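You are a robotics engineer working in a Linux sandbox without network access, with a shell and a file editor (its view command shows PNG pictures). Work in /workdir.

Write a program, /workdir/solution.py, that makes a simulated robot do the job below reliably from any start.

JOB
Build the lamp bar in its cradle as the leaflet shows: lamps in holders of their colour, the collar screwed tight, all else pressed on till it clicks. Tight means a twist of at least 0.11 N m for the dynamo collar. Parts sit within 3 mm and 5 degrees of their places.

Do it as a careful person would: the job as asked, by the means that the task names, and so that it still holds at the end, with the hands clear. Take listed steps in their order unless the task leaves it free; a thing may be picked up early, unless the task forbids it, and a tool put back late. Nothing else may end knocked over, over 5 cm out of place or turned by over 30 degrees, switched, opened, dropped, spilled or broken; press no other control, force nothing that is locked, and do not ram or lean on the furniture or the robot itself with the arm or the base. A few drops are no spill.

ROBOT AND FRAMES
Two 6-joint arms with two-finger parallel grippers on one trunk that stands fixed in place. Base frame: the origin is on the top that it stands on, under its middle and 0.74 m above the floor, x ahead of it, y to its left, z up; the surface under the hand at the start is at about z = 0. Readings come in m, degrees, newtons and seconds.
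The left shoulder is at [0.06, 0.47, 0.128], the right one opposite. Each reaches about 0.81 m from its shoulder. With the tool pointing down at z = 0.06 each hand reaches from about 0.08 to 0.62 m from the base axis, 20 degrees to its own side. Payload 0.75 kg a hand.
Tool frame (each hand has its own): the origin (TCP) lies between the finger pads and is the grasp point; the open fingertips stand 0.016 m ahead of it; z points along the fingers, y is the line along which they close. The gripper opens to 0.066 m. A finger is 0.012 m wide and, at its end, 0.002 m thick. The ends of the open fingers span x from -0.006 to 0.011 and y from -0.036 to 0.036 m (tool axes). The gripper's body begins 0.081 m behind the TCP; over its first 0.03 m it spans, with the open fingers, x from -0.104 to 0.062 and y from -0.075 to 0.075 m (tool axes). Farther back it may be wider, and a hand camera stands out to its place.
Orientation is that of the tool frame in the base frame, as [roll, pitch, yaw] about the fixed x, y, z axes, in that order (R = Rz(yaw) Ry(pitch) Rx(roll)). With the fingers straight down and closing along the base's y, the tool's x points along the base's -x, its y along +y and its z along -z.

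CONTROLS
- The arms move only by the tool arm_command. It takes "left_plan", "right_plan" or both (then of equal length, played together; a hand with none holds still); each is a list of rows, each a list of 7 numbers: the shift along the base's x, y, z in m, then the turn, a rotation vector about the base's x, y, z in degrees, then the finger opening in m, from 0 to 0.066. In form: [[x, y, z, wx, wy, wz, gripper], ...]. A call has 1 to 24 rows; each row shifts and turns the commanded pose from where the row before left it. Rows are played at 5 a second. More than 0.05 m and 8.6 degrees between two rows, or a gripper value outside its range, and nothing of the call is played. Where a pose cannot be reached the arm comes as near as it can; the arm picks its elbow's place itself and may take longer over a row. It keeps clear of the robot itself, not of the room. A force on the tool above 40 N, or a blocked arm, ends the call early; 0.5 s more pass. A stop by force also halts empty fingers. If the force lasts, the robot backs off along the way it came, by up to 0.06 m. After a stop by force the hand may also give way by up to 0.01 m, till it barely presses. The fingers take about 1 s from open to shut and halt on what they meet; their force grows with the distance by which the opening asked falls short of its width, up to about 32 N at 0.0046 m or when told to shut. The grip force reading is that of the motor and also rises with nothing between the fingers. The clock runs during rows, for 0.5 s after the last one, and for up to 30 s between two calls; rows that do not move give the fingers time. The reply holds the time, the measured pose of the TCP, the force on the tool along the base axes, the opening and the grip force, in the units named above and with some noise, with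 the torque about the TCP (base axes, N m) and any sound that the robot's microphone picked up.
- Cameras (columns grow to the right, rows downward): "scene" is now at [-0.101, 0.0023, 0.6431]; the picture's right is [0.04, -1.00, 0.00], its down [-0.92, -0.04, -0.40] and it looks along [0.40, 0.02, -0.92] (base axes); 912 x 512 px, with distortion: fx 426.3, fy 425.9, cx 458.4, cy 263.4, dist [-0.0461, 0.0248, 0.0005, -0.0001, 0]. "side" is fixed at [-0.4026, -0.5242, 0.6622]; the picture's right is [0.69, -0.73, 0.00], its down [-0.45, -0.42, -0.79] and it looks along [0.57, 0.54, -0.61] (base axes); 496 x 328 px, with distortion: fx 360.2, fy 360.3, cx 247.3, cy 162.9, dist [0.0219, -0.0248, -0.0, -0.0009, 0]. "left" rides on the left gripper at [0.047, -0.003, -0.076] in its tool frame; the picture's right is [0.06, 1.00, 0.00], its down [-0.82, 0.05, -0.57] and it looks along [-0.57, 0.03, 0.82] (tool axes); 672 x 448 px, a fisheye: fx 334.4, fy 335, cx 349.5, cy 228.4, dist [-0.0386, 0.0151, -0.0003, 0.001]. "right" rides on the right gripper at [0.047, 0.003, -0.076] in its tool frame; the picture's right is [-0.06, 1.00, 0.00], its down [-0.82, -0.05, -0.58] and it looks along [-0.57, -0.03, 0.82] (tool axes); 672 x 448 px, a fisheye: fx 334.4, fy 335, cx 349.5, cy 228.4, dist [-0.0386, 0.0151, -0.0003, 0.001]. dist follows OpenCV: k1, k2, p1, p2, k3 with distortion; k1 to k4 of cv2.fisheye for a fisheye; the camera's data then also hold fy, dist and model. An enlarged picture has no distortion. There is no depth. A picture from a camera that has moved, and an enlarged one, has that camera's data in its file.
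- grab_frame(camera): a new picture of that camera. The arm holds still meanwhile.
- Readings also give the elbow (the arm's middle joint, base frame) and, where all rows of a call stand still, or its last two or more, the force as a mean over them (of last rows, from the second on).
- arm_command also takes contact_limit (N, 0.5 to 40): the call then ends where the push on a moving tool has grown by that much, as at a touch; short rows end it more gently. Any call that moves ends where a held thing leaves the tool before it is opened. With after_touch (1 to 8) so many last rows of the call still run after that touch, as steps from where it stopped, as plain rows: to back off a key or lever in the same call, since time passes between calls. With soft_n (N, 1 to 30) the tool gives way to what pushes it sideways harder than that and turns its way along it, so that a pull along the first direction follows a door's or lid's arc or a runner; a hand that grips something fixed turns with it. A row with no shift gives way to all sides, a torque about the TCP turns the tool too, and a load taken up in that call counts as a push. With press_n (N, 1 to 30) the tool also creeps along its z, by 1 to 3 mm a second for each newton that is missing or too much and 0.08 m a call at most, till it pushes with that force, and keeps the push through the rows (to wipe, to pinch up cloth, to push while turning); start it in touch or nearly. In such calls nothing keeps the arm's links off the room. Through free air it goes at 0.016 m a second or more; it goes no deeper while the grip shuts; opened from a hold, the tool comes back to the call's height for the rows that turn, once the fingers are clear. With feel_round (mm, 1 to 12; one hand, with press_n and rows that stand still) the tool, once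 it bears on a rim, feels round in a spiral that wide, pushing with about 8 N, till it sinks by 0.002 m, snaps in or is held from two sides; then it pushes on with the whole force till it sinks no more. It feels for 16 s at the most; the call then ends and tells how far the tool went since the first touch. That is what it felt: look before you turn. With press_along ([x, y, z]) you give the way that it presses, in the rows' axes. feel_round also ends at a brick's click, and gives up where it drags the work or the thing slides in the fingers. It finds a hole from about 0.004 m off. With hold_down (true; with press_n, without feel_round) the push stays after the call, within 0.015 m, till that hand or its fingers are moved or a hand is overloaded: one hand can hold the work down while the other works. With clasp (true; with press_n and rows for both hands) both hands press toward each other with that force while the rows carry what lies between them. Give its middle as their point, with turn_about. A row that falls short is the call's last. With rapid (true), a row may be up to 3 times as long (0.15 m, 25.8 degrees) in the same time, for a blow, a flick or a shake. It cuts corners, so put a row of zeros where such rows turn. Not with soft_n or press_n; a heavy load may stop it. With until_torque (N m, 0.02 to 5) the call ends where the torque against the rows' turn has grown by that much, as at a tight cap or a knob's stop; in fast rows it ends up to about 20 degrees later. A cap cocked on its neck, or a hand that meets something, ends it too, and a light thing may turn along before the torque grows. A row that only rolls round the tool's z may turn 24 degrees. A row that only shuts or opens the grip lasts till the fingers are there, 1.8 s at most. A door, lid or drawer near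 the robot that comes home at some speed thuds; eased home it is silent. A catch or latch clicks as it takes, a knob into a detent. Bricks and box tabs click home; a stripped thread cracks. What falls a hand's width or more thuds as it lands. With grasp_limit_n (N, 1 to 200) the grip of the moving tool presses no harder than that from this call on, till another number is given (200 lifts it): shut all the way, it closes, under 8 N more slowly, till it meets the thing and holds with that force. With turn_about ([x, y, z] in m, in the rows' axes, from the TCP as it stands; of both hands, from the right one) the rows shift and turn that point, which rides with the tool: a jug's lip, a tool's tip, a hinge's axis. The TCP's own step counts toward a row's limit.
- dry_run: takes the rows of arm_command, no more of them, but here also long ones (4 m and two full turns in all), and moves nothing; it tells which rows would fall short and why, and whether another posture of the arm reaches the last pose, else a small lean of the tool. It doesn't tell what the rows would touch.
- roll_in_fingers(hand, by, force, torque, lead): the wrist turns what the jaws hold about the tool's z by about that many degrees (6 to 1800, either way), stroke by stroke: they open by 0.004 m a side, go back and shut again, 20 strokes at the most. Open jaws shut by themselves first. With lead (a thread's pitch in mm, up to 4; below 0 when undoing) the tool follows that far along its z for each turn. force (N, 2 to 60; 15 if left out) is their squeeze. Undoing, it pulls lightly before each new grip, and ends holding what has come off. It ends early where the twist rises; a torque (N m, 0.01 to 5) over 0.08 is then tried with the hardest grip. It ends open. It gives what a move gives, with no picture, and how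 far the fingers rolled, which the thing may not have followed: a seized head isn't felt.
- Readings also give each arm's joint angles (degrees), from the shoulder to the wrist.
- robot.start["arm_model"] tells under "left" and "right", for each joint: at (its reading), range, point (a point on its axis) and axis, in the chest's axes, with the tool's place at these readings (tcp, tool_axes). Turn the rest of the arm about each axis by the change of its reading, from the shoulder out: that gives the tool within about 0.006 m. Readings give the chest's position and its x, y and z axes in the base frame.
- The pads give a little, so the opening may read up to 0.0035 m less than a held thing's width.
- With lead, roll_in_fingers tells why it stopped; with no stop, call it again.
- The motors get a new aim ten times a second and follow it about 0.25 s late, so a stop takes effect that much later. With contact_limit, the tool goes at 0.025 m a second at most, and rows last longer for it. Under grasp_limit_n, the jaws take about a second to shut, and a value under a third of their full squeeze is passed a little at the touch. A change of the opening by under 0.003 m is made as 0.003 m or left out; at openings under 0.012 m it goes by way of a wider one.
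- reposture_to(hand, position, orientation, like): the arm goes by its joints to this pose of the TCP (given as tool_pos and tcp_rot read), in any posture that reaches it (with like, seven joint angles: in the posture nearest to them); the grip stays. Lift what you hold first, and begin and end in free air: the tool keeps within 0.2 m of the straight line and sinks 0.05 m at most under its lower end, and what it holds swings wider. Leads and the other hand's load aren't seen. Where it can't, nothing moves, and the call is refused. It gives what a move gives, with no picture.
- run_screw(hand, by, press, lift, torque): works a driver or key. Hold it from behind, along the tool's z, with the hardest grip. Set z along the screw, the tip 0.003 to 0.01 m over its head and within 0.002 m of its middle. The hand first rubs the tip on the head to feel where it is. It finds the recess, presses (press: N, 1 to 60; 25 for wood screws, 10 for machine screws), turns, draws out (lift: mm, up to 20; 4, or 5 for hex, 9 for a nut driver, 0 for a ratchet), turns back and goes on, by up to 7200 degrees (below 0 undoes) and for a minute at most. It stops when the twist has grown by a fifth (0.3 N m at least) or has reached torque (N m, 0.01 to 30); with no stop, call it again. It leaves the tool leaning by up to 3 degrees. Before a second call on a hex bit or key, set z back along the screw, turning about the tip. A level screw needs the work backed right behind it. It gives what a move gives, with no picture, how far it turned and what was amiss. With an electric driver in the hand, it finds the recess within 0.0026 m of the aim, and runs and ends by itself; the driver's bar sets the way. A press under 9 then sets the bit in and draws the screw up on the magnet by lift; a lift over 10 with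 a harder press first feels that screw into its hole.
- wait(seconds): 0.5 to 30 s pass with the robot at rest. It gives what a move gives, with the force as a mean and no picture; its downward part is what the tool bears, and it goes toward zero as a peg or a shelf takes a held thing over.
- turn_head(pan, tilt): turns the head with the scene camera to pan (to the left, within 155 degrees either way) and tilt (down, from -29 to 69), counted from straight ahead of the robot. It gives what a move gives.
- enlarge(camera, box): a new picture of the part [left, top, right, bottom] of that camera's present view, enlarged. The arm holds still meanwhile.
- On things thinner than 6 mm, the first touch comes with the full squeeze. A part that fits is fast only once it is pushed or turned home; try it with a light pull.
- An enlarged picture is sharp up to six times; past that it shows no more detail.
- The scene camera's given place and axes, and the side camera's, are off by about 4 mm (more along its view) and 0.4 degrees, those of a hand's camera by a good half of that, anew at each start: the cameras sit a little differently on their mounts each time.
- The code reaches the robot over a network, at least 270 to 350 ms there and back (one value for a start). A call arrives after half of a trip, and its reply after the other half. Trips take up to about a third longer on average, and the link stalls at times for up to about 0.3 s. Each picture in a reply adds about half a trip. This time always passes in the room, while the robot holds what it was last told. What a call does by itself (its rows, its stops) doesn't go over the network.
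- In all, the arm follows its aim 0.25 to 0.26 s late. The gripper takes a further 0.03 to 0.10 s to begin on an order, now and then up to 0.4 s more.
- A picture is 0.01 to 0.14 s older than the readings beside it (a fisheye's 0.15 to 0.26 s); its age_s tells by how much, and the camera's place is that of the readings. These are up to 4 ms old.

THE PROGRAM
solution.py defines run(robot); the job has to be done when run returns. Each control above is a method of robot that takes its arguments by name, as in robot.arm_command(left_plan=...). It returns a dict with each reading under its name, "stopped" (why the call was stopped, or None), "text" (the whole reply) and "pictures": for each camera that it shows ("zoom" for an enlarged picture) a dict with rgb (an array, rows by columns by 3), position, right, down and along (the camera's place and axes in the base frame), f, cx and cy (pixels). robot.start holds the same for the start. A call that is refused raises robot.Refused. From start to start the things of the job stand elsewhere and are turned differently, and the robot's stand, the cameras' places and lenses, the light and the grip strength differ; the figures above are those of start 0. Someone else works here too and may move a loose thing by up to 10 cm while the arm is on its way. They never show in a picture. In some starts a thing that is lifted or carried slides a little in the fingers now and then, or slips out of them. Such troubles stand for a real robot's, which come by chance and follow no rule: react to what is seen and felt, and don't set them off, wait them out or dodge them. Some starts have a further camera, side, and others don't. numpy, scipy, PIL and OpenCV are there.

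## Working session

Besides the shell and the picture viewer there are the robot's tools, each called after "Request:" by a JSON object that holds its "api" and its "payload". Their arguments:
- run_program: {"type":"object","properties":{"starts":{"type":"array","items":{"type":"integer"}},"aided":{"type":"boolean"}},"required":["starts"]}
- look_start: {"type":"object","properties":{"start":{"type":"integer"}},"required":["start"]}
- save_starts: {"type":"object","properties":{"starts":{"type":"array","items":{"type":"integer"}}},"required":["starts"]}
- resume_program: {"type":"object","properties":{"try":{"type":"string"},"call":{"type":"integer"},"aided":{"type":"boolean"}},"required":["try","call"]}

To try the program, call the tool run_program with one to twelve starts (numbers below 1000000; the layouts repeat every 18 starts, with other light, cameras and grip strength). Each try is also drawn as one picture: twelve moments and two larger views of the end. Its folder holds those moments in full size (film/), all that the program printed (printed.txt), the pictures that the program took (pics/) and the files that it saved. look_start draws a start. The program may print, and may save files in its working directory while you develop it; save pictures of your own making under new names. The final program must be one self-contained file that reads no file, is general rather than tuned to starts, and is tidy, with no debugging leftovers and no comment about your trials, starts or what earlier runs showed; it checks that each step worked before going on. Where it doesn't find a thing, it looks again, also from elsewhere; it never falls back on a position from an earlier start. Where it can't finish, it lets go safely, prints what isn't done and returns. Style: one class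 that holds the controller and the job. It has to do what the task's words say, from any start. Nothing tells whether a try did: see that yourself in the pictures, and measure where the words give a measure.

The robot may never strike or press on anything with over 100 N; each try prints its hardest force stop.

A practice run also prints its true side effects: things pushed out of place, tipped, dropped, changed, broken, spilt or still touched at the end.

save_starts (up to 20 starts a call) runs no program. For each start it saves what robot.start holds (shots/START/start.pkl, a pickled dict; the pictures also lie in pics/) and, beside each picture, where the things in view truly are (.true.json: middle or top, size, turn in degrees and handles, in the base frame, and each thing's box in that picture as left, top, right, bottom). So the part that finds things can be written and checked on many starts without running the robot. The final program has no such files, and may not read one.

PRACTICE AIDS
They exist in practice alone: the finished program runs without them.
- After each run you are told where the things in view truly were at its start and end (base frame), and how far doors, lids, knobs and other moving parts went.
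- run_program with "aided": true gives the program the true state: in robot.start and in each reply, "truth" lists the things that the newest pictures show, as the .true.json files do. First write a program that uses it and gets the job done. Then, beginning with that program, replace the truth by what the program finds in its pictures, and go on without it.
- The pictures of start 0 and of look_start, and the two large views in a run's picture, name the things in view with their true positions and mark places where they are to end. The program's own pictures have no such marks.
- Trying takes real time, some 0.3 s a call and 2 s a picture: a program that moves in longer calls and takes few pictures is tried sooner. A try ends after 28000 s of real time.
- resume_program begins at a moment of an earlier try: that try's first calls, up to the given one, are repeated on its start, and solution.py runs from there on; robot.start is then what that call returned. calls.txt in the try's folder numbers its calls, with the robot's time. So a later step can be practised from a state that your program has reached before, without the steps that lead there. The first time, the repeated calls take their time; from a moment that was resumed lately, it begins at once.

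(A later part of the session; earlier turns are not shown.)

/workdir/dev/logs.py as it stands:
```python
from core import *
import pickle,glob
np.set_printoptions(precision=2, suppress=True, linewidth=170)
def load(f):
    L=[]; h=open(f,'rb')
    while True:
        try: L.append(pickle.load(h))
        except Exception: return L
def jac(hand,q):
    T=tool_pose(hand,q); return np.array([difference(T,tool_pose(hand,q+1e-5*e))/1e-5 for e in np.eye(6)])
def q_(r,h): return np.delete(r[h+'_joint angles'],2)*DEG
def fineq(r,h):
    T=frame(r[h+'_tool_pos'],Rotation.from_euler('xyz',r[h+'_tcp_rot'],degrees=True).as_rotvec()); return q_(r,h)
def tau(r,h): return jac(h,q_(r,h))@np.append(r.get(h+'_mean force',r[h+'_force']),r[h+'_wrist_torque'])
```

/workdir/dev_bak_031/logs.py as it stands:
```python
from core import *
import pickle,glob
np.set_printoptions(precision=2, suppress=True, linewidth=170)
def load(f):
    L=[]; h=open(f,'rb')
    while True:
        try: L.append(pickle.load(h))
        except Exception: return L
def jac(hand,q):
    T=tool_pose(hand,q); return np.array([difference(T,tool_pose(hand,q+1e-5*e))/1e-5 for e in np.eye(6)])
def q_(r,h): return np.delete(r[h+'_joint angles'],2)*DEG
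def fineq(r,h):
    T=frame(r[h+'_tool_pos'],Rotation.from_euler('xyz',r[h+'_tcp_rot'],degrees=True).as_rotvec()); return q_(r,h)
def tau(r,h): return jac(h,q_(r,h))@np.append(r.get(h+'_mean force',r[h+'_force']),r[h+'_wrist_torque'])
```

Request:
{"api": "run_program", "payload": {"starts": [12,13,14,15,16,17], "aided": true}}

```text
start 12: the program ran to its end; ended at 1704 s after 831 calls; force stops 0; side effects: none; picture: runs/040_start12/film.png
truly, at the start (base frame, m): dynamo middle [0.319, -0.111, 0.012], turned 7.0 degrees; dynamo collar middle [0.463, -0.199, 0.027], turned 101.0 degrees; blinker block middle [0.419, -0.334, 0.007], turned -113.0 degrees; red lamp middle [0.326, 0.147, 0.007], turned -107.0 degrees; green lamp middle [0.496, 0.324, 0.007], turned 153.0 degrees; yellow lamp middle [0.145, 0.288, 0.007], turned 138.0 degrees; yellow lamp middle [0.521, 0.266, 0.007], turned -22.0 degrees; green lamp middle [0.289, 0.278, 0.007], turned 111.0 degrees; red lamp middle [0.414, 0.04, 0.007], turned -175.0 degrees; lamp lens middle [0.422, 0.241, 0.018], turned 129.0 degrees; lamp lens middle [0.285, 0.412, 0.012], turned -89.0 degrees; lamp lens middle [0.478, 0.158, 0.012], turned -160.0 degrees; lamp lens middle [0.343, 0.046, 0.012], turned 177.0 degrees; lamp lens middle [0.33, 0.214, 0.012], turned 92.0 degrees; lamp lens middle [0.232, 0.311, 0.012], turned -105.0 degrees; propeller middle [0.191, -0.286, 0.008], turned 53.0 degrees
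truly, at the end (base frame, m): dynamo middle [0.27, 0.036, 0.06], turned 88.0 degrees; dynamo collar middle [0.27, 0.036, 0.045], turned 135.0 degrees; blinker block middle [0.27, -0.014, 0.031], turned 90.0 degrees; red lamp middle [0.27, 0.201, 0.034], turned 121.0 degrees; green lamp middle [0.27, -0.089, 0.034], turned -119.0 degrees; yellow lamp middle [0.27, 0.121, 0.034], turned 105.0 degrees; yellow lamp middle [0.27, -0.049, 0.034], turned -93.0 degrees; green lamp middle [0.27, 0.161, 0.034], turned 99.0 degrees; red lamp middle [0.27, -0.129, 0.034], turned -151.0 degrees; lamp lens middle [0.27, 0.121, 0.039], turned 105.0 degrees; lamp lens middle [0.27, -0.089, 0.039], turned -104.0 degrees; lamp lens middle [0.27, 0.201, 0.039], turned 135.0 degrees; lamp lens middle [0.27, -0.049, 0.039], turned -90.0 degrees; lamp lens middle [0.27, -0.129, 0.039], turned -120.0 degrees; lamp lens middle [0.27, 0.161, 0.039], turned 105.0 degrees; propeller middle [0.276, 0.021, 0.076], turned 29.0 degrees
lens: the lens cannot be fitted as it is held
The lamp bar is built.
tries 20 picks 26

start 13: the program ran to its end; ended at 1424 s after 695 calls; force stops 0; side effects: none; picture: runs/040_start13/film.png
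truly, at the start (base frame, m): dynamo middle [0.316, -0.302, 0.012], turned -46.0 degrees; dynamo collar middle [0.279, -0.215, 0.025], turned 163.0 degrees; blinker block middle [0.365, -0.389, 0.007], turned 28.0 degrees; red lamp middle [0.293, 0.143, 0.008], turned -136.0 degrees; green lamp middle [0.431, 0.032, 0.007], turned -59.0 degrees; yellow lamp middle [0.431, -0.085, 0.007], turned -85.0 degrees; yellow lamp middle [0.376, 0.133, 0.013], turned -135.0 degrees; green lamp middle [0.473, 0.301, 0.007], turned 41.0 degrees; red lamp middle [0.298, 0.007, 0.007], turned -155.0 degrees; lamp lens middle [0.356, 0.046, 0.018], turned -148.0 degrees; lamp lens middle [0.284, 0.208, 0.015], turned -165.0 degrees; lamp lens middle [0.393, 0.327, 0.012], turned 12.0 degrees; lamp lens middle [0.238, 0.299, 0.012], turned 74.0 degrees; lamp lens middle [0.166, 0.228, 0.012], turned -4.0 degrees; lamp lens middle [0.43, 0.205, 0.012], turned 164.0 degrees; propeller middle [0.093, -0.239, 0.008], turned -52.0 degrees
truly, at the end (base frame, m): dynamo middle [0.221, -0.013, 0.06], turned -91.0 degrees; dynamo collar middle [0.221, -0.013, 0.045], turned -133.0 degrees; blinker block middle [0.221, -0.063, 0.031], turned -91.0 degrees; red lamp middle [0.221, -0.178, 0.034], turned -151.0 degrees; green lamp middle [0.221, -0.138, 0.034], turned -157.0 degrees; yellow lamp middle [0.221, 0.072, 0.034], turned 86.0 degrees; yellow lamp middle [0.221, -0.098, 0.034], turned -104.0 degrees; green lamp middle [0.22, 0.111, 0.034], turned 106.0 degrees; red lamp middle [0.22, 0.151, 0.034], turned 59.0 degrees; lamp lens middle [0.221, -0.098, 0.039], turned -150.0 degrees; lamp lens middle [0.221, -0.138, 0.039], turned -88.0 degrees; lamp lens middle [0.221, -0.178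, 0.039], turned -121.0 degrees; lamp lens middle [0.22, 0.112, 0.039], turned 89.0 degrees; lamp lens middle [0.22, 0.072, 0.039], turned 76.0 degrees; lamp lens middle [0.22, 0.152, 0.039], turned 121.0 degrees; propeller middle [0.23, -0.001, 0.076], turned 150.0 degrees
dynamo: the dynamo slipped out of the fingers
dynamo: the dynamo slipped out of the fingers
The lamp bar is built.
tries 17 picks 27

start 14: the program ran to its end; ended at 1540 s after 732 calls; force stops 0; side effects: none; picture: runs/040_start14/film.png
truly, at the start (base frame, m): dynamo middle [0.328, 0.012, 0.012], turned 163.0 degrees; dynamo collar middle [0.154, -0.154, 0.021], turned -147.0 degrees; blinker block middle [0.434, -0.289, 0.007], turned 113.0 degrees; red lamp middle [0.247, 0.378, 0.007], turned -68.0 degrees; green lamp middle [0.238, 0.28, 0.007], turned 80.0 degrees; yellow lamp middle [0.473, 0.074, 0.007], turned -122.0 degrees; yellow lamp middle [0.457, 0.415, 0.007], turned 151.0 degrees; green lamp middle [0.535, 0.306, 0.007], turned 26.0 degrees; red lamp middle [0.446, 0.365, 0.007], turned -114.0 degrees; lamp lens middle [0.48, 0.262, 0.012], turned 7.0 degrees; lamp lens middle [0.495, 0.154, 0.013], turned 164.0 degrees; lamp lens middle [0.184, 0.21, 0.012], turned 17.0 degrees; lamp lens middle [0.433, 0.122, 0.018], turned -165.0 degrees; lamp lens middle [0.323, 0.226, 0.015], turned 5.0 degrees; lamp lens middle [0.476, 0.009, 0.012], turned 74.0 degrees; propeller middle [0.198, -0.321, 0.008], turned -40.0 degrees
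truly, at the end (base frame, m): dynamo middle [0.27, 0.036, 0.06], turned -90.0 degrees; dynamo collar middle [0.27, 0.036, 0.045], turned -146.0 degrees; blinker block middle [0.27, -0.014, 0.031], turned 91.0 degrees; red lamp middle [0.27, 0.201, 0.034], turned 92.0 degrees; green lamp middle [0.27, 0.161, 0.034], turned 88.0 degrees; yellow lamp middle [0.27, -0.049, 0.034], turned -105.0 degrees; yellow lamp middle [0.27, 0.121, 0.034], turned 107.0 degrees; green lamp middle [0.27, -0.089, 0.034], turned -108.0 degrees; red lamp middle [0.271, -0.129, 0.034], turned -89.0 degrees; lamp lens middle [0.27, 0.201, 0.039], turned 142.0 degrees; lamp lens middle [0.271, -0.129, 0.039], turned 111.0 degrees; lamp lens middle [0.27, 0.121, 0.039], turned 105.0 degrees; lamp lens middle [0.27, 0.161, 0.039], turned 0.0 degrees; lamp lens middle [0.27, -0.089, 0.039], turned -92.0 degrees; lamp lens middle [0.27, -0.049, 0.039], turned -105.0 degrees; propeller middle [0.255, 0.038, 0.076], turned -90.0 degrees
dynamo: stopped in row 8 (left hand): the held thing left the tool; the commanded pose is now the measured one
The lamp bar is built.
tries 18 picks 28

start 15: the program ran to its end; ended at 1606 s after 831 calls; force stops 2, the hardest at 49 N; side effects: none; picture: runs/040_start15/film.png
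truly, at the start (base frame, m): dynamo middle [0.142, -0.258, 0.012], turned 89.0 degrees; dynamo collar middle [0.352, -0.256, 0.025], turned 23.0 degrees; blinker block middle [0.194, -0.355, 0.007], turned -168.0 degrees; red lamp middle [0.325, 0.34, 0.007], turned 146.0 degrees; green lamp middle [0.543, 0.245, 0.007], turned -159.0 degrees; yellow lamp middle [0.424, -0.132, 0.007], turned -102.0 degrees; yellow lamp middle [0.277, -0.012, 0.007], turned -81.0 degrees; green lamp middle [0.352, 0.169, 0.013], turned -89.0 degrees; red lamp middle [0.248, 0.233, 0.007], turned -102.0 degrees; lamp lens middle [0.406, -0.035, 0.012], turned 42.0 degrees; lamp lens middle [0.263, 0.318, 0.012], turned 124.0 degrees; lamp lens middle [0.431, 0.139, 0.012], turned -107.0 degrees; lamp lens middle [0.416, -0.274, 0.012], turned -80.0 degrees; lamp lens middle [0.393, 0.253, 0.018], turned -18.0 degrees; lamp lens middle [0.424, 0.042, 0.013], turned 0.0 degrees; propeller middle [0.221, -0.4, 0.008], turned 24.0 degrees
truly, at the end (base frame, m): dynamo middle [0.221, -0.013, 0.06], turned -90.0 degrees; dynamo collar middle [0.221, -0.013, 0.045], turned 31.0 degrees; blinker block middle [0.221, -0.063, 0.031], turned -90.0 degrees; red lamp middle [0.221, -0.178, 0.034], turned -137.0 degrees; green lamp middle [0.22, -0.138, 0.035], turned 14.0 degrees; yellow lamp middle [0.22, 0.072, 0.035], turned -130.0 degrees; yellow lamp middle [0.221, -0.098, 0.034], turned -106.0 degrees; green lamp middle [0.22, 0.112, 0.034], turned 89.0 degrees; red lamp middle [0.22, 0.152, 0.034], turned 119.0 degrees; lamp lens middle [0.221, -0.138, 0.039], turned -106.0 degrees; lamp lens middle [0.22, 0.152, 0.039], turned -2.0 degrees; lamp lens middle [0.22, 0.072, 0.039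], turned 0.0 degrees; lamp lens middle [0.221, -0.098, 0.039], turned -105.0 degrees; lamp lens middle [0.221, -0.178, 0.039], turned -122.0 degrees; lamp lens middle [0.22, 0.112, 0.039], turned -174.0 degrees; propeller middle [0.227, -0.028, 0.076], turned 30.0 degrees
green lamp: no clear way for the arm
green lamp: no clear way for the arm
The lamp bar is built.
tries 20 picks 28

start 16: the program ran to its end; ended at 1537 s after 699 calls; force stops 0; side effects: none; picture: runs/040_start16/film.png
truly, at the start (base frame, m): dynamo middle [0.334, -0.34, 0.012], turned -35.0 degrees; dynamo collar middle [0.424, -0.147, 0.021], turned -162.0 degrees; blinker block middle [0.397, -0.198, 0.007], turned 92.0 degrees; red lamp middle [0.267, 0.071, 0.007], turned 2.0 degrees; green lamp middle [0.157, 0.301, 0.007], turned 176.0 degrees; yellow lamp middle [0.503, 0.304, 0.007], turned -159.0 degrees; yellow lamp middle [0.269, 0.163, 0.007], turned 71.0 degrees; green lamp middle [0.423, -0.096, 0.007], turned 16.0 degrees; red lamp middle [0.247, 0.228, 0.007], turned -71.0 degrees; lamp lens middle [0.402, 0.299, 0.012], turned 89.0 degrees; lamp lens middle [0.39, 0.13, 0.018], turned 43.0 degrees; lamp lens middle [0.278, 0.126, 0.012], turned -91.0 degrees; lamp lens middle [0.256, 0.379, 0.012], turned 28.0 degrees; lamp lens middle [0.343, 0.37, 0.012], turned -146.0 degrees; lamp lens middle [0.273, 0.014, 0.012], turned -163.0 degrees; propeller middle [0.08, -0.181, 0.008], turned -155.0 degrees
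truly, at the end (base frame, m): dynamo middle [0.22, -0.014, 0.06], turned -89.0 degrees; dynamo collar middle [0.22, -0.014, 0.045], turned -139.0 degrees; blinker block middle [0.22, -0.064, 0.031], turned -91.0 degrees; red lamp middle [0.22, -0.179, 0.034], turned -16.0 degrees; green lamp middle [0.22, 0.111, 0.034], turned 105.0 degrees; yellow lamp middle [0.22, -0.099, 0.034], turned -104.0 degrees; yellow lamp middle [0.22, 0.071, 0.034], turned 87.0 degrees; green lamp middle [0.22, -0.139, 0.034], turned -135.0 degrees; red lamp middle [0.22, 0.151, 0.034], turned 116.0 degrees; lamp lens middle [0.22, 0.071, 0.039], turned 105.0 degrees; lamp lens middle [0.22, -0.099, 0.039], turned -105.0 degrees; lamp lens middle [0.22, -0.139, 0.039], turned -89.0 degrees; lamp lens middle [0.22, 0.111, 0.039], turned 106.0 degrees; lamp lens middle [0.22, 0.151, 0.039], turned 121.0 degrees; lamp lens middle [0.22, -0.179, 0.039], turned -25.0 degrees; propeller middle [0.204, -0.012, 0.076], turned -90.0 degrees
blinker: the blinker is not where it was
The lamp bar is built.
tries 17 picks 26

start 17: the program ran to its end; ended at 1565 s after 745 calls; force stops 0; side effects: none; picture: runs/040_start17/film.png
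truly, at the start (base frame, m): dynamo middle [0.327, 0.06, 0.012], turned 72.0 degrees; dynamo collar middle [0.415, -0.219, 0.021], turned -177.0 degrees; blinker block middle [0.153, -0.241, 0.007], turned -144.0 degrees; red lamp middle [0.308, 0.269, 0.013], turned -177.0 degrees; green lamp middle [0.18, 0.384, 0.007], turned -80.0 degrees; yellow lamp middle [0.241, 0.303, 0.008], turned 113.0 degrees; yellow lamp middle [0.234, 0.071, 0.007], turned -87.0 degrees; green lamp middle [0.36, 0.395, 0.007], turned -32.0 degrees; red lamp middle [0.382, 0.082, 0.007], turned -6.0 degrees; lamp lens middle [0.309, 0.187, 0.018], turned -105.0 degrees; lamp lens middle [0.175, 0.278, 0.012], turned 34.0 degrees; lamp lens middle [0.375, 0.2, 0.012], turned -28.0 degrees; lamp lens middle [0.394, 0.288, 0.012], turned -125.0 degrees; lamp lens middle [0.181, 0.334, 0.012], turned 21.0 degrees; lamp lens middle [0.23, 0.194, 0.012], turned -140.0 degrees; propeller middle [0.223, -0.325, 0.008], turned -41.0 degrees
truly, at the end (base frame, m): dynamo middle [0.17, 0.036, 0.06], turned -92.0 degrees; dynamo collar middle [0.17, 0.036, 0.045], turned -166.0 degrees; blinker block middle [0.17, -0.014, 0.031], turned -90.0 degrees; red lamp middle [0.171, 0.201, 0.035], turned 88.0 degrees; green lamp middle [0.17, 0.161, 0.034], turned 104.0 degrees; yellow lamp middle [0.17, 0.121, 0.034], turned 179.0 degrees; yellow lamp middle [0.17, -0.049, 0.034], turned -121.0 degrees; green lamp middle [0.171, -0.089, 0.034], turned -69.0 degrees; red lamp middle [0.171, -0.129, 0.034], turned -122.0 degrees; lamp lens middle [0.17, -0.129, 0.039], turned 15.0 degrees; lamp lens middle [0.17, 0.161, 0.039], turned 107.0 degrees; lamp lens middle [0.17, -0.049, 0.039], turned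 -15.0 degrees; lamp lens middle [0.17, 0.201, 0.039], turned 75.0 degrees; lamp lens middle [0.17, 0.121, 0.039], turned 104.0 degrees; lamp lens middle [0.17, -0.089, 0.039], turned 0.0 degrees; propeller middle [0.155, 0.038, 0.076], turned -90.0 degrees
The lamp bar is built.
tries 18 picks 23
```

```bash
cd /workdir; cd runs; awk '/CHECKPOINT s00/,/CHECKPOINT s01/' 040_start13/trace.txt | cut -c1-140 | head -50;  awk '/CHECKPOINT s00/,/CHECKPOINT s01/' 040_start14/trace.txt | cut -c1-140 | head -24
```

```text
CHECKPOINT s00 61
  cpu 39
  135 == dynamo [ 300.5 -286.1   11.8] right 0.768 lean 60 cam side 16  False
  #17 sight right dynamo [ 0.4  0.8  0.5 -1.3  1.4 -0.1] 1.25
  148 lower 12.0 [-0.7  0.3 -0.8] [ 0.9 -0.4  2. ]
  149 down [0.2 0.4 0.3] [ 1.1 -0.6  1.3]
  151 shut 22.9 [0.2 0.4 0.4]
dynamo: the dynamo slipped out of the fingers
  159 board [59.2 22.3 22.5 21.2 22. ]
  #18 inseat scene dynamo [-0.8  0.8 -8.7 10.1 -2.3 -0. ] 0.41
  #19 found scene dynamo [0. 0. 0. 0. 0. 0.] 1.39 [ 306.51 -271.85   11.81]
  159 == dynamo [ 306.5 -271.9   11.8] right 1.059 lean 60 cam side 16  False
  #20 sight right dynamo [-0.   0.8  0.2 -3.2  1.  -0. ] 1.23
  173 lower 12.0 [-1.6  0.1 -0.4] [0.2 0.8 1.8]
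  174 lower 12.0 [-0.4  0.4  0.5] [1.6 0.4 2.3]
  176 down [ 1.  -0.8 -0.2] [1.  1.3 2.6]
  178 shut 22.9 [ 0.5 -0.5  0.2]
dynamo: the dynamo slipped out of the fingers
  185 board [59.9 23.6 22.7 20.5 23.2]
  #21 inseat scene dynamo [-0.8  0.8 -8.4 10.3 -2.4  0. ] 0.41
  #22 found scene dynamo [0. 0. 0. 0. 0. 0.] 1.35 [ 284.82 -285.48   12.11]
  185 == dynamo [ 284.8 -285.5   12.1] right 1.031 lean 60 cam side 16  False
  #23 sight right dynamo [  0.9  -0.1   1.4 -83.1 146.8  -5.8] 1.29
  200 lower 12.0 [ 0.  -0.2 -0.2] [0.8 0.2 1.7]
  201 down [-0.6  0.   0.4] [0.9 0.7 2. ]
  203 shut 22.9 [-0.5 -0.2  0.3]
  #24 pins scene dynamo [ 0.   0.   0.   0.2 -0.2 -0.1] 0.25 0.98
  207 bring 0.471 [ 49.9  22.7 114.6 -90.6 -51.4  54.6]
  #25 seat [ 0.82  1.24 -1.3  -0.14 -0.1  -0.2 ] 0.58
  #26 seat [-0.21 -0.07  0.27  0.   -0.   -0.01] 0.48
  #27 hold right dynamo [-0.9  2.5 -0.1 -2.9 -1.2 -0. ] [-0.46 -0.22 -0.  ]
  216 try 0 0 [-0.4  0.9 -0. ]
  221 lower 11.5 [-0.9 -0.4 -0.5] [0.8 1.7 1.1]
  222 lower 11.5 [-0.1  0.8  1.1] [-1.6 -0.7  0.3]
  223 bear 1 36.861 [-0.  -0.  -0.8 -0.2  0.2 -0. ] [-2.8 -4.3  2.6] 22.9 
  224 bear 1 33.0 [-0.   1.1  0.1 -0.1 -0.  -0. ] [2.  0.2 1.7] 22.9 
  225 bear 1 32.61 [-0.3  1.1  3.4  0.1  0.4 -0. ] [-0.9 -0.1  3.8] 22.9 
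  226 bear 7 32.327 [-0.3  1.   3.1  0.4  0.3  0.2] [-0.7 -0.5 11.5] 22.9 
  228 bear 12 32.116 [-0.2  1.2  2.9  0.3  0.1 -0.1] [ 0.4  0.2 16. ] 22.9 
  229 bear 17 31.31 [-0.4  0.7  2.1  0.2  0.  -0. ] [ 0.5  1.5 20.8] 22.9  snap
  229 seated [-0.4  0.7  0.1  0.2  0.  -0. ]  snap
CHECKPOINT s01 128
CHECKPOINT s00 62
  cpu 35
  135 == dynamo [318.5 -15.9  12. ] left 3.587 lean 45 cam top 5  False
  #17 sight left dynamo [ 1.8  0.2 -0.6 -3.4  0.2 -3.9] 1.23
  154 lower 12.0 [-3.2 -0.6 -1.3] [ 0.4 -1.5  2.7]
  155 lower 12.0 [-0.5 -0.2 -0.7] [ 0.6 -1.6  3.3]
  156 down [0.7 0.9 0.1] [1.3 0.8 3.3]
  158 shut 22.7 [0.4 1.  0.2]
dynamo: stopped in row 8 (left hand): the held thing left the tool; the commanded pose is now the measured one
  167 board [61.5 23.1 16.2 17.9 20.3]
  #18 inseat scene dynamo [-0.6 -0.5 -8.4 -8.  -6.2  0. ] 0.43
  #19 found scene dynamo [0. 0. 0. 0. 0. 0.] 1.39 [203.35 180.47  19.9 ]
  #20 found scene lens [0. 0. 0. 0. 0. 0.] 0.94 [264.81  77.25  41.19]
  167 == dynamo [203.3 180.5  19.9] left 1.052 lean 52 cam side 16  False
  #21 sight left dynamo [ 3.3  1.7 -1.8 48.9 -4.  10.8] 1.43
  184 == dynamo [207.7 183.1  13.7] left 0.908 lean 52 cam side 16  False
  #22 sight left dynamo [-0.1  0.3 -0.6 -4.5 -1.2 -2. ] 1.58
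  190 lower 12.0 [-1.2 -0.8 -0.8] [0.5 0.  1.3]
  191 down [ 0.1 -0.7  1.5] [ 0.3 -0.4  1.8]
  193 shut 23.0 [ 0.2 -0.6  1.6]
  #23 pins scene dynamo [ 0.   0.   0.   3.9  4.2 -1.8] 6.0 0.98
  197 bring 0.454 [ 78.   17.2 120.   91.2 -34.8 -58.8]
  #24 seat [ 0.49  0.53 -0.11 -0.05 -0.17  0.  ] 0.5
  #25 seat [ 0.43  0.31 -0.01  0.   -0.   -0.17] 0.62
```

```bash
cd /workdir/dev; export OMP_NUM_THREADS=1; python - <<'EOF'
from an import *
for d in sorted(glob.glob('/workdir/runs/040_*')):
    L=load(d+'/log.pkl')
    for e in L:
        h=e[4].partition('heard:')[2].split('|')[0].strip()
        if (h and h!='snap') or (e[3].get('stopped') and 'twist' not in e[3]['stopped']): print(d[-7:],e[0],e[1],e[3].get('clock'),h,e[5][2],(e[3].get('stopped') or '')[:110],e[3].get('left_force'),e[3].get('right_force'))
EOF
grep -B14 -A6 "no clear way" ../runs/040_start15/trace.txt | cut -c1-140 | head -70
```

```text
start13 68 arm_command 153.0  dynamo stopped in row 3 (right hand): the held thing left the tool; the commanded pose is now the measured one [0.6, -0.2, 0.5] [0.4, -0.7, -3.1]
start13 89 arm_command 180.1  dynamo stopped in row 3 (right hand): the held thing left the tool; the commanded pose is now the measured one [1.2, 0.0, 0.3] [0.4, 0.2, -0.5]
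start13 165 roll_in_fingers 445.5  None the arm has no room for the strokes [0.3, 0.1, 0.5] [-0.2, -1.7, -0.5]
start14 71 arm_command 162.3 thud dynamo stopped in row 8 (left hand): the held thing left the tool; the commanded pose is now the measured one [-0.3, -0.5, 0.5] [-1.0, -0.4, 0.4]
start14 661 arm_command 1422.4 pop propeller  [-0.2, 0.2, 0.3] [-3.1, -2.8, 1.9]
start14 705 arm_command 1498.6 pop cap  [0.4, 0.4, 0.2] [-1.0, -3.8, 0.8]
start15 283 arm_command 677.0  green lamp stopped in row 5 (left hand): the force on the tool passed its limit at 49 N (the readings are from after the  [-0.2, -0.8, 1.3] [-0.2, -0.1, -0.4]
start15 285 arm_command 680.9  green lamp stopped in row 3 (left hand): the force on the tool passed its limit at 45 N (the readings are from after the  [-0.2, -0.4, 0.7] [0.6, -0.2, 0.1]
start16 652 arm_command 1453.2 pop propeller  [-0.2, 0.5, 0.1] [1.5, 2.1, 1.4]
start16 682 arm_command 1507.7 pop cap  [0.7, 0.5, 0.5] [0.0, -4.2, -3.0]
start16 695 arm_command 1526.2 pop cap  [-1.1, -0.8, 0.6] [0.3, -1.1, -3.1]
  #65 seat [-0.85 -0.38 -0.05  0.01  0.   -0.18] 0.33
  #66 hold right yellow lamp [ 0.6  0.   0.8 -0.8 -0.3  0. ] [-0.02  0.   -0.  ]
  760 try 0 0 [ 0.3  1.  -0. ]
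  765 lower 14.0 [-2.8  0.9 -0.5] [-0.3  0.7  2.9]
  766 lower 14.0 [ 0.1 -0.3  0.6] [0.6 0.2 3. ]
  768 bear 1 39.119 [ 0.3  0.2 -0.3  0.   0.  -0. ] [0.5 0.4 3. ] 13.0 
  768 bear 1 37.905 [ 0.5  0.8  2.8  0.7 -0.2 -0.2] [-0.9 -5.   9.5] 13.0 
  770 bear 4 34.917 [ 0.2  0.2  1.   0.1  0.  -0.1] [-2.  -2.9  7.2] 13.0 
  771 bear 4 33.467 [ 0.7  1.4  2.5  0.6  0.2 -0.1] [-2.  -4.5 12. ] 13.0 
  772 bear 7 29.609 [ 0.4  1.1  0.1  0.3 -0.  -0.5] [2.  1.5 7.6] 13.0  snap
  772 seated [ 0.4  1.1 -0.5  0.3 -0.  -0.5]  snap
CHECKPOINT s07 346
  cpu 98
  776 == green lamp [539.5 242.4   7.1] left 4.442 lean 75 cam top 16  [ 116.7 -107.5    7. ]
green lamp: no clear way for the arm
  790 board [40.1 15.  16.9 13.5 15.2]
  #68 inseat scene green lamp [ -1.1  -0.6 -10.   -1.4  -1.2   0. ] 0.98
  #69 found scene lens [0. 0. 0. 0. 0. 0.] 0.95 [220.55  37.19  33.4 ]
  #70 found scene lens [0. 0. 0. 0. 0. 0.] 0.66 [ 175.18 -138.91   43.11]
  790 == green lamp [539.5 242.4   7.1] left 4.61 lean 75 cam top 16  [ 116.7 -107.5    7. ]
green lamp: no clear way for the arm
  790 board [40.8 14.2 16.7 14.8 14.7]
  #71 inseat scene green lamp [-1.2 -1.  -8.6 -0.8 -0.   0. ] 0.98
  #72 found scene lens [0. 0. 0. 0. 0. 0.] 0.96 [220.73  37.2   33.38]
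  790 == green lamp [539.5 242.4   7.1] left 4.662 lean 90 cam side 16 endwise [117.  -52.4   7. ]
  #73 sight left green lamp [ 1.2  1.7 -0.6 -0.   0.   0.3] 1.69
  839 lower 12.0 [ 0.7 -0.   0.4] [ 1.5 -1.2  1.9]
```

```bash
cd /workdir/runs; awk '/CHECKPOINT s04/,/CHECKPOINT s05/' 040_start15/trace.txt | cut -c1-150 | head -50; grep -h "rolled" 040*/trace.txt | cut -c1-110 | head -40
```

```text
CHECKPOINT s04 223
  cpu 73
  570 == green lamp [357.7 166.1  11.8] left 2.405 lean 60 cam side 16  False
  #47 sight left green lamp [ -1.3   1.7  -2.4  -0.4 -11.4  -5.1] 1.8
  577 == green lamp [356.5 167.1  11. ] left 2.863 lean 105 cam top 16  [105.  153.5   7. ]
  #48 sight left green lamp [-1.4 -3.1  1.2 -0.2 -2.2  2. ] 1.75
  599 lower 12.0 [-0.4 -0.  -1.6] [1.6 0.6 1.6]
  600 down [ 0.1  1.7 -0.2] [ 1.  -1.3  1.2]
  603 shut 12.7 [0.9 1.  0. ]
  608 lower 6.0 [ 0.2  0.7 -0. ] [-0.3 -1.1  2. ]
  610 bear 1 9.581 [-0.2 -0.3 -1.  -0.2 -0.  -0. ] [-0.4 -1.8  2.2] 12.7 
  611 bear 1 9.281 [-0.3 -0.4  3.7 -0.2  0.  -0.1] [ 0.  -0.3 19.2] 12.7 
  614 == green lamp [104.7 153.1   7. ] left 1.459 lean 60 cam side 16  False
  #49 sight left green lamp [ 3.   0.6  0.1 -0.  -0.   0.3] 1.65
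  624 lower 12.0 [ 1.3 -0.5 -1. ] [-1.1 -1.   2. ]
  626 down [-2.1  0.5 -0.4] [-0.7  0.3  4.4]
  628 shut 12.7 [-1.9  1.  -0.6]
  630 bring 0.212 [ 70.3   5.2 151.2  16.7 -36.5  -6.1]
  #50 seat [ 3.23  0.21 -0.01  0.28  1.19  0.29] 0.44
  #51 seat [-0.2  -0.08  0.   -0.   -0.   -0.1 ] 0.26
  #52 hold left green lamp [-1.6  2.4  0.5  6.6  3.6 -0. ] [ 0.36  0.21 -0.  ]
  638 bring 0.227 [ 56.2  11.3 152.5 -20.9 -51.7   8.2]
  #54 seat [ 0.61 -1.54  0.18 -0.38 -0.13  0.66] 0.09
  #55 seat [-0.21 -0.08 -0.   -0.   -0.   -0.06] 0.29
  #56 hold left green lamp [ 0.2 -1.5  0.4  0.1  0.2  0. ] [-1.   -0.27 -0.  ]
  644 try 0 0 [ 0.3 -1.  -0. ]
  648 lower 14.0 [-0.1 -0.3  0.4] [ 0.1 -1.4  3.2]
  649 bear 1 40.89 [ 0.5  0.8 -0.  -0.1 -0.1  0.2] [0.1 0.6 4. ] 12.7 
  650 bear 1 39.252 [ 2.9  0.5  2.4 -0.6 -0.   0.8] [-3.1 11.7  9.6] 12.7 
  651 bear 4 37.933 [ 3.1  0.8  2.7 -0.4 -0.2  0.6] [-3.8 13.3 14.4] 12.7 
  652 bear 8 37.653 [ 3.5  0.8  3.7 -0.6 -0.4  0.4] [-5.  14.2 18.6] 12.7 
  654 bear 7 35.32 [ 4.1  0.9  3.2 -0.5 -0.1  0.9] [-2.3  9.9 17.8] 12.7 
  656 bear 12 34.863 [ 4.1  0.7  3.5 -0.6 -0.4  0.7] [-2.5 10.7 20.3] 12.7 
  657 bear 17 34.644 [ 4.1  0.7  3.8 -0.6 -0.2  0.6] [-2.9 11.3 24.4] 12.7 
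  660 ease 12.7 4.788
  662 bear 7 32.927 [ 0.2 -0.8  2.3 -0.6 -0.3 -0.1] [-3.7  7.9 14.2] 12.7 
  663 bear 12 30.559 [ 0.1 -1.   1.6 -0.3 -0.2 -0. ] [-5.5  9.5 17.1] 12.7 
  664 bear 12 30.585 [ 0.1 -1.   2.8 -0.4 -0.3 -0.3] [-5.2  4.8 20.4] 12.7 
  665 bear 17 30.485 [ 0.2 -0.8  2.7 -0.4 -0.1  0.2] [-1.9  5.5 24.5] 12.7 
  667 bear 23 30.369 [ 0.2 -0.8  2.6 -0.4 -0.2 -0. ] [-2.6  0.7 26. ] 12.7 
  668 bear 29 30.349 [ 0.2 -0.7  2.5 -0.3 -0.2 -0. ] [-0.8 -2.2 32.6] 12.7 
  669 bear 32 30.249 [ 0.2 -0.6  2.4 -0.3 -0.2 -0.1] [-1.9 -0.6 38.4] 12.7 
  671 bear 31 30.508 [-0.2 -0.6  2.7 -0.4 -0.1  0. ] [-2.1  5.9 27.3] 12.7 
  673 bear 31 30.634 [ 0.4 -0.5  2.8  0.3  0.1 -0.1] [ 0.  -1.8 37.5] 12.7 
  675 bear 31 30.448 [ 0.4 -1.   2.6 -0.3 -0.9 -0.1] [-5.   8.  29.5] 12.7 
  677 bear 31 31.121 [ 0.4 -0.9  3.3 -1.5  3.   0. ] [-0.2 -0.8  1.3] 12.7 
  680 bear 31 30.393 [ 0.3 -0.6  2.6 -0.2 -0.1 -0.6] [-0.8  3.6 31.9] 12.7 
  681 bear 31 30.874 [ 0.2 -0.8  3.1 -0.3 -0.3 -2.8] [-0.2 -0.4  0.7] 12.7 
  683 bear 31 30.504 [ 0.2 -0.8  2.7 -0.1  0.2 -0.1] [-4.8  3.1 31. ] 12.7 
  688 ease 12.7 3.794
  303 rolled 386.0 None [278.   40.   58.5] 
  383 rolled 431.0 None [276.8  40.7  55.9] 
  452 rolled 253.0 the twist at the wrist rose to the torque asked for [277.5  38.4  52.9] 
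  504 rolled 8.0 the twist at the wrist rose to the torque asked for [278.5  38.5  57.3] 
  336 rolled 452.0 None [223.2 -14.1  50.8] 
  446 rolled 607.0 the arm has no room for the strokes [223.7 -16.3  46.1] 
  500 rolled 6.0 the twist at the wrist rose to the torque asked for [221.2 -15.7  49.8] 
  361 rolled 633.0 None [267.9  36.4  57.8] 
  438 rolled 406.0 None [269.8  35.8  71.2] 
  470 rolled 51.0 the twist at the wrist rose to the torque asked for [270.7  32.9  73.2] 
  519 rolled 13.0 the twist at the wrist rose to the torque asked for [273.   31.5  49.9] 
  303 rolled 554.0 None [224.3 -15.5  38.8] 
  386 rolled 497.0 the twist at the wrist rose to the torque asked for [216.8 -14.5  66.4] 
  417 rolled 8.0 the twist at the wrist rose to the torque asked for [220.3 -16.6  70.2] 
  356 rolled 366.0 None [227.9 -10.2  45.3] 
  444 rolled 440.0 None [229.6  -8.8  49.5] 
  513 rolled 258.0 the twist at the wrist rose to the torque asked for [226.1 -11.   45.3] 
  565 rolled 6.0 the twist at the wrist rose to the torque asked for [232.1  -7.4  59.2] 
  321 rolled 454.0 None [172.5  32.5  55. ] 
  396 rolled 622.0 the twist at the wrist rose to the torque asked for [176.3  32.1  66.2] 
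  449 rolled 1.0 the twist at the wrist rose to the torque asked for [174.5  35.7  56.6] 
```

```bash
cd /workdir/runs; for r in 14 16; do awk '/CHECKPOINT s15/,/ZZZ/' 040_start$r/trace.txt | grep -E "bear|seated|try|hold|ease|withdraw|lower (29|13)" | cut -c1-130; done
```

```text
  #109 hold right propeller [ 0.8  0.3  0.7 -0.3 -0.4 -0.3] [-0.24 -0.41  0.  ]
  1411 try 0 0 [-0.9  0.5 -0. ]
  1417 lower 29.0 [1.  0.2 1.7] [-0.5  1.1  1.5]
  1418 lower 29.0 [ 0.3 -0.1 -0.1] [-6.1 -7.4 -1.3]
  1419 bear 1 93.271 [ 0.1 -0.2 -1.3  0.1  0.1 -0.2] [0.6 3.  4.8] 16.6 
  1420 bear 1 85.299 [-0.4 -0.8 -4.  -0.1  0.1 -0.5] [3.4 4.6 2.5] 16.6 
  1421 bear 1 83.978 [-0.6 -0.6  2.7  0.2 -0.2 -0.1] [-4.8 -4.2  1.6] 16.6 
  1422 bear 7 74.728 [-0.1 -2.  -5.3 -0.8 -0.4  0.2] [-3.1 -2.8  1.9] 16.6  pop
  1424 bear 7 69.309 [-0.4 -0.6 -1.4 -0.   0.3 -0.2] [ 3.2  2.5 10.2] 16.6  pop
  1425 bear 7 69.409 [-0.3 -0.4  2.   0.2  0.2 -0.1] [ 0.7 -1.6 10.8] 16.6  pop
  1426 bear 12 69.165 [-0.3 -0.2  1.8  0.2 -0.  -0. ] [-4.7 -4.8 14.4] 16.6  pop
  1428 bear 17 69.263 [-0.2  0.2  1.9  0.2 -0.1  0.1] [-1.6 -3.2 18.5] 16.6  pop snap
  1429 bear 23 67.94 [-0.1  0.1  0.6 -0.  -0.2  0.1] [-0.5  0.4 24.4] 16.6  pop snap snap
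  1429 seated [-0.1  0.1 -1.4 -0.  -0.2  0.1]  pop snap snap
  1461 bear 1 12.473 [ 1.  -1.  -0.7  0.   0.  -0.3] [-0.2  1.   2.7] 16.8 
  1462 bear 1 9.62 [ 1.1  0.7  1.1  0.4 -0.1 -0.1] [-0.6 -0.7  8.7] 16.8 
  1463 bear 1 9.532 [ 1.1  1.1  2.5  0.5 -0.5 -0.2] [ 0.9 -2.1 12.7] 16.8 
  #115 hold right cap [ 0.4 -0.9 -0.3  2.2  0.9  0. ] [-0.37  0.    0.  ]
  1487 try 0 0 [ 0.1  1.  -0. ]
  1492 lower 13.0 [-1.5  1.5 -1.2] [-2.5 -3.9 -0.2]
  1493 lower 13.0 [-3.7  0.8  0.2] [-2.3 -4.5  0.5]
  1494 lower 13.0 [0.5 0.4 1.6] [ 3.3  4.4 -0.6]
  1495 bear 1 93.374 [-0.8  1.2  2.   0.2 -0.3 -0.1] [-0.3 -4.1  5.3] 16.6 
  1496 bear 1 93.333 [-0.6  1.2  4.   0.5 -0.3 -0.1] [-0.9 -3.5  6.5] 16.6 
  1497 bear 4 93.232 [-0.6  1.2  3.9  0.5 -0.2 -0.1] [-2.7 -6.4  8.6] 16.6 
  1502 withdraw 15.993 [3.1 3.1 5.4] 0.1
  1504 withdraw 20.867 [-0.2 -0.4  4.9] 0.0
  #119 hold right cap [ 0.1  0.8  0.1 -0.3 -0.5 -0. ] [-0.23 -0.06 -0.  ]
  1514 try 0 0 [-0.2  1.  -0. ]
  1520 lower 13.0 [0.8 0.6 1.4] [0.7 1.4 2.2]
  1521 lower 13.0 [-0.3  0.7  2.2] [1.3 2.3 1.7]
  1522 bear 1 92.29 [-0.6 -0.1  1.5 -0.   0.2  0.1] [-4.2 -2.9  2.1] 16.6  pop snap
  1524 bear 1 88.846 [ 0.2 -0.3  0.6 -0.2 -0.2  0.1] [0.6 1.9 2.1] 16.6  pop snap
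  1524 bear 1 85.644 [-0.  -0.3  0.8 -0.2 -0.1 -0.1] [0.5 1.  2.8] 16.6  pop snap
  1526 bear 1 85.461 [-0.1 -0.1  3.5  0.  -0.1 -0.3] [1.4 1.2 3.8] 16.6  pop snap
  1527 bear 7 85.275 [-0.4  0.2  3.3  0.3  0.   0.1] [-3.1 -2.2 10.3] 16.6  pop snap
  1528 bear 12 84.565 [-0.3  0.1  2.6 -0.  -0.3  0.1] [-0.4 -0.6 14.1] 16.6  pop snap snap
  1528 seated [-0.3  0.1  0.6 -0.  -0.3  0.1]  pop snap snap
  #111 hold right propeller [-0.3 -0.7 -0.5 -0.2 -0.5 -4.4] [-0.    0.06 -0.  ]
  1439 try 0 0 [-1. -0. -0.]
  1446 lower 29.0 [-0.8  0.4 -1.1] [-4.9 -7.7 -0.1]
  1447 lower 29.0 [-1.1 -0.2 -0.1] [-5.4 -6.9 -0.8]
  1448 lower 29.0 [0.5 1.7 2.6] [ 5.8  9.9 -0.5]
  1449 lower 29.0 [-0.   0.1 -3.2] [-1.1 -1.4 -1.9]
  1451 bear 1 93.058 [-1.3 -0.1 -3.7 -0.1  0.  -0.3] [2.6 2.9 1.9] 16.5 
  1452 bear 1 88.656 [ 0.5 -0.2 -0.4 -0.1 -0.2 -0.3] [-4.2 -6.9  1.6] 16.5 
  1453 bear 1 81.909 [ 0.5 -0.8 -2.7 -0.2 -0.1 -0.1] [1.5 2.1 1.4] 16.5  pop
  1454 bear 1 76.763 [-0.  -0.4 -1.1 -0.1 -0.  -0.1] [ 1.  -0.3  2.9] 16.5  pop snap
  1456 bear 1 70.307 [-0.9 -0.6 -2.5  0.   0.1 -0.1] [1.2 1.4 2.2] 16.5  pop snap
  1457 bear 1 69.062 [-0.6 -0.4  2.5  0.1 -0.1  0.1] [-3.8 -8.2  4.2] 16.5  pop snap
  1458 bear 7 68.853 [-0.5  0.   2.3  0.2 -0.2  0. ] [-2.9 -4.7 10.1] 16.5  pop snap
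  1459 bear 12 68.819 [-0.5  0.2  2.3  0.3  0.1  0.1] [-3.9 -6.5 13.9] 16.5  pop snap
  1460 bear 17 68.711 [-0.5  0.2  2.2  0.2  0.1 -0.1] [-3.4 -5.6 20.1] 16.5  pop snap
  1462 bear 23 67.36 [-0.1 -0.   0.8  0.1 -0.2  0. ] [ 0.2 -1.  25.6] 16.5  pop snap snap
  1462 seated [-0.1 -0.  -1.2  0.1 -0.2  0. ]  pop snap snap
  #116 hold right cap [-1.  -0.6  1.  -0.2  0.9  0. ] [-0.08  0.31  0.  ]
  1494 try 0 0 [ 1.   0.3 -0. ]
  1499 lower 13.0 [ 0.8  0.3 -0.5] [-1.8  1.4  2.2]
  1500 bear 1 94.209 [ 0.  -0.6 -1.8 -0.1  0.1  0.1] [-0.8 -0.1  1.2] 16.7 
  1501 bear 1 89.282 [ 0.4 -0.3 -0.9 -0.2 -0.1  0.1] [ 0.4 -1.5  1.9] 16.7 
  1502 bear 1 86.096 [ 0.3  0.3  0.8 -0.  -0.1  0. ] [-2.2 -1.1  4.6] 16.7 
  1503 bear 1 86.019 [ 0.2  0.3  3.1  0.1 -0.2 -0. ] [-1.6 -4.6  8. ] 16.7 
  1504 bear 7 85.751 [ 0.2  0.2  2.8  0.2 -0.5 -0. ] [-1.4 -5.2 15.4] 16.7 
  1505 bear 12 85.751 [ 0.2  0.2  2.8  0.2 -0.5 -0. ] [-1.3 -4.1 15.1] 16.7 
  1506 bear 17 85.851 [ 0.3  0.3  2.9  0.2 -0.5 -0. ] [-2.2 -5.2 15.2] 16.7 
  1510 ease 14.3 11.3
  1512 bear 7 96.528 [ 1.5 -2.2  4.3  0.6 -0.3 -0.6] [-2.1 -8.9  6.5] 13.8  pop snap
  1513 bear 12 96.54 [ 1.7 -2.1  4.   0.6 -0.4 -1.1] [ -1.9 -15.    9.8] 13.8  pop snap
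  1514 bear 17 96.424 [ 1.5 -2.2  3.9  0.4 -0.7 -0.8] [-3.7 -6.7 16.1] 13.8  pop snap
  1515 bear 23 96.292 [ 1.3 -2.1  3.9  0.3 -0.9 -0.6] [-3.2 -6.8 16.2] 13.8  pop snap
  1516 bear 29 96.185 [ 1.2 -2.2  3.9  0.3 -0.9 -0.6] [-2.3 -7.  17.3] 13.8  pop snap
  1517 bear 32 96.105 [ 1.2 -2.1  3.9  0.3 -0.9 -0.6] [-3.1 -8.3 16.4] 13.8  pop snap
  1519 bear 31 95.983 [ 1.1 -2.   3.9 -0.5  2.1 -0.5] [-2.1 -7.2 17. ] 13.8  pop snap
  1521 bear 31 95.487 [ 1.1 -2.5  3.5  0.1  3.5 -1.4] [ -2.9 -11.6   9. ] 13.8  pop snap
  1523 bear 31 95.227 [ 0.7 -2.3  3.7 -0.4  1.8 -0.6] [-1.4 -8.  16.7] 13.8  pop snap
  1525 bear 31 94.263 [ 0.8 -2.3  3.  -1.   2.3 -0.9] [-2.4 -6.9 16.5] 13.8  pop snap snap
  1525 seated [ 6.2  2.2  9.3  2.3  3.7 -1.1]  pop snap snap
```

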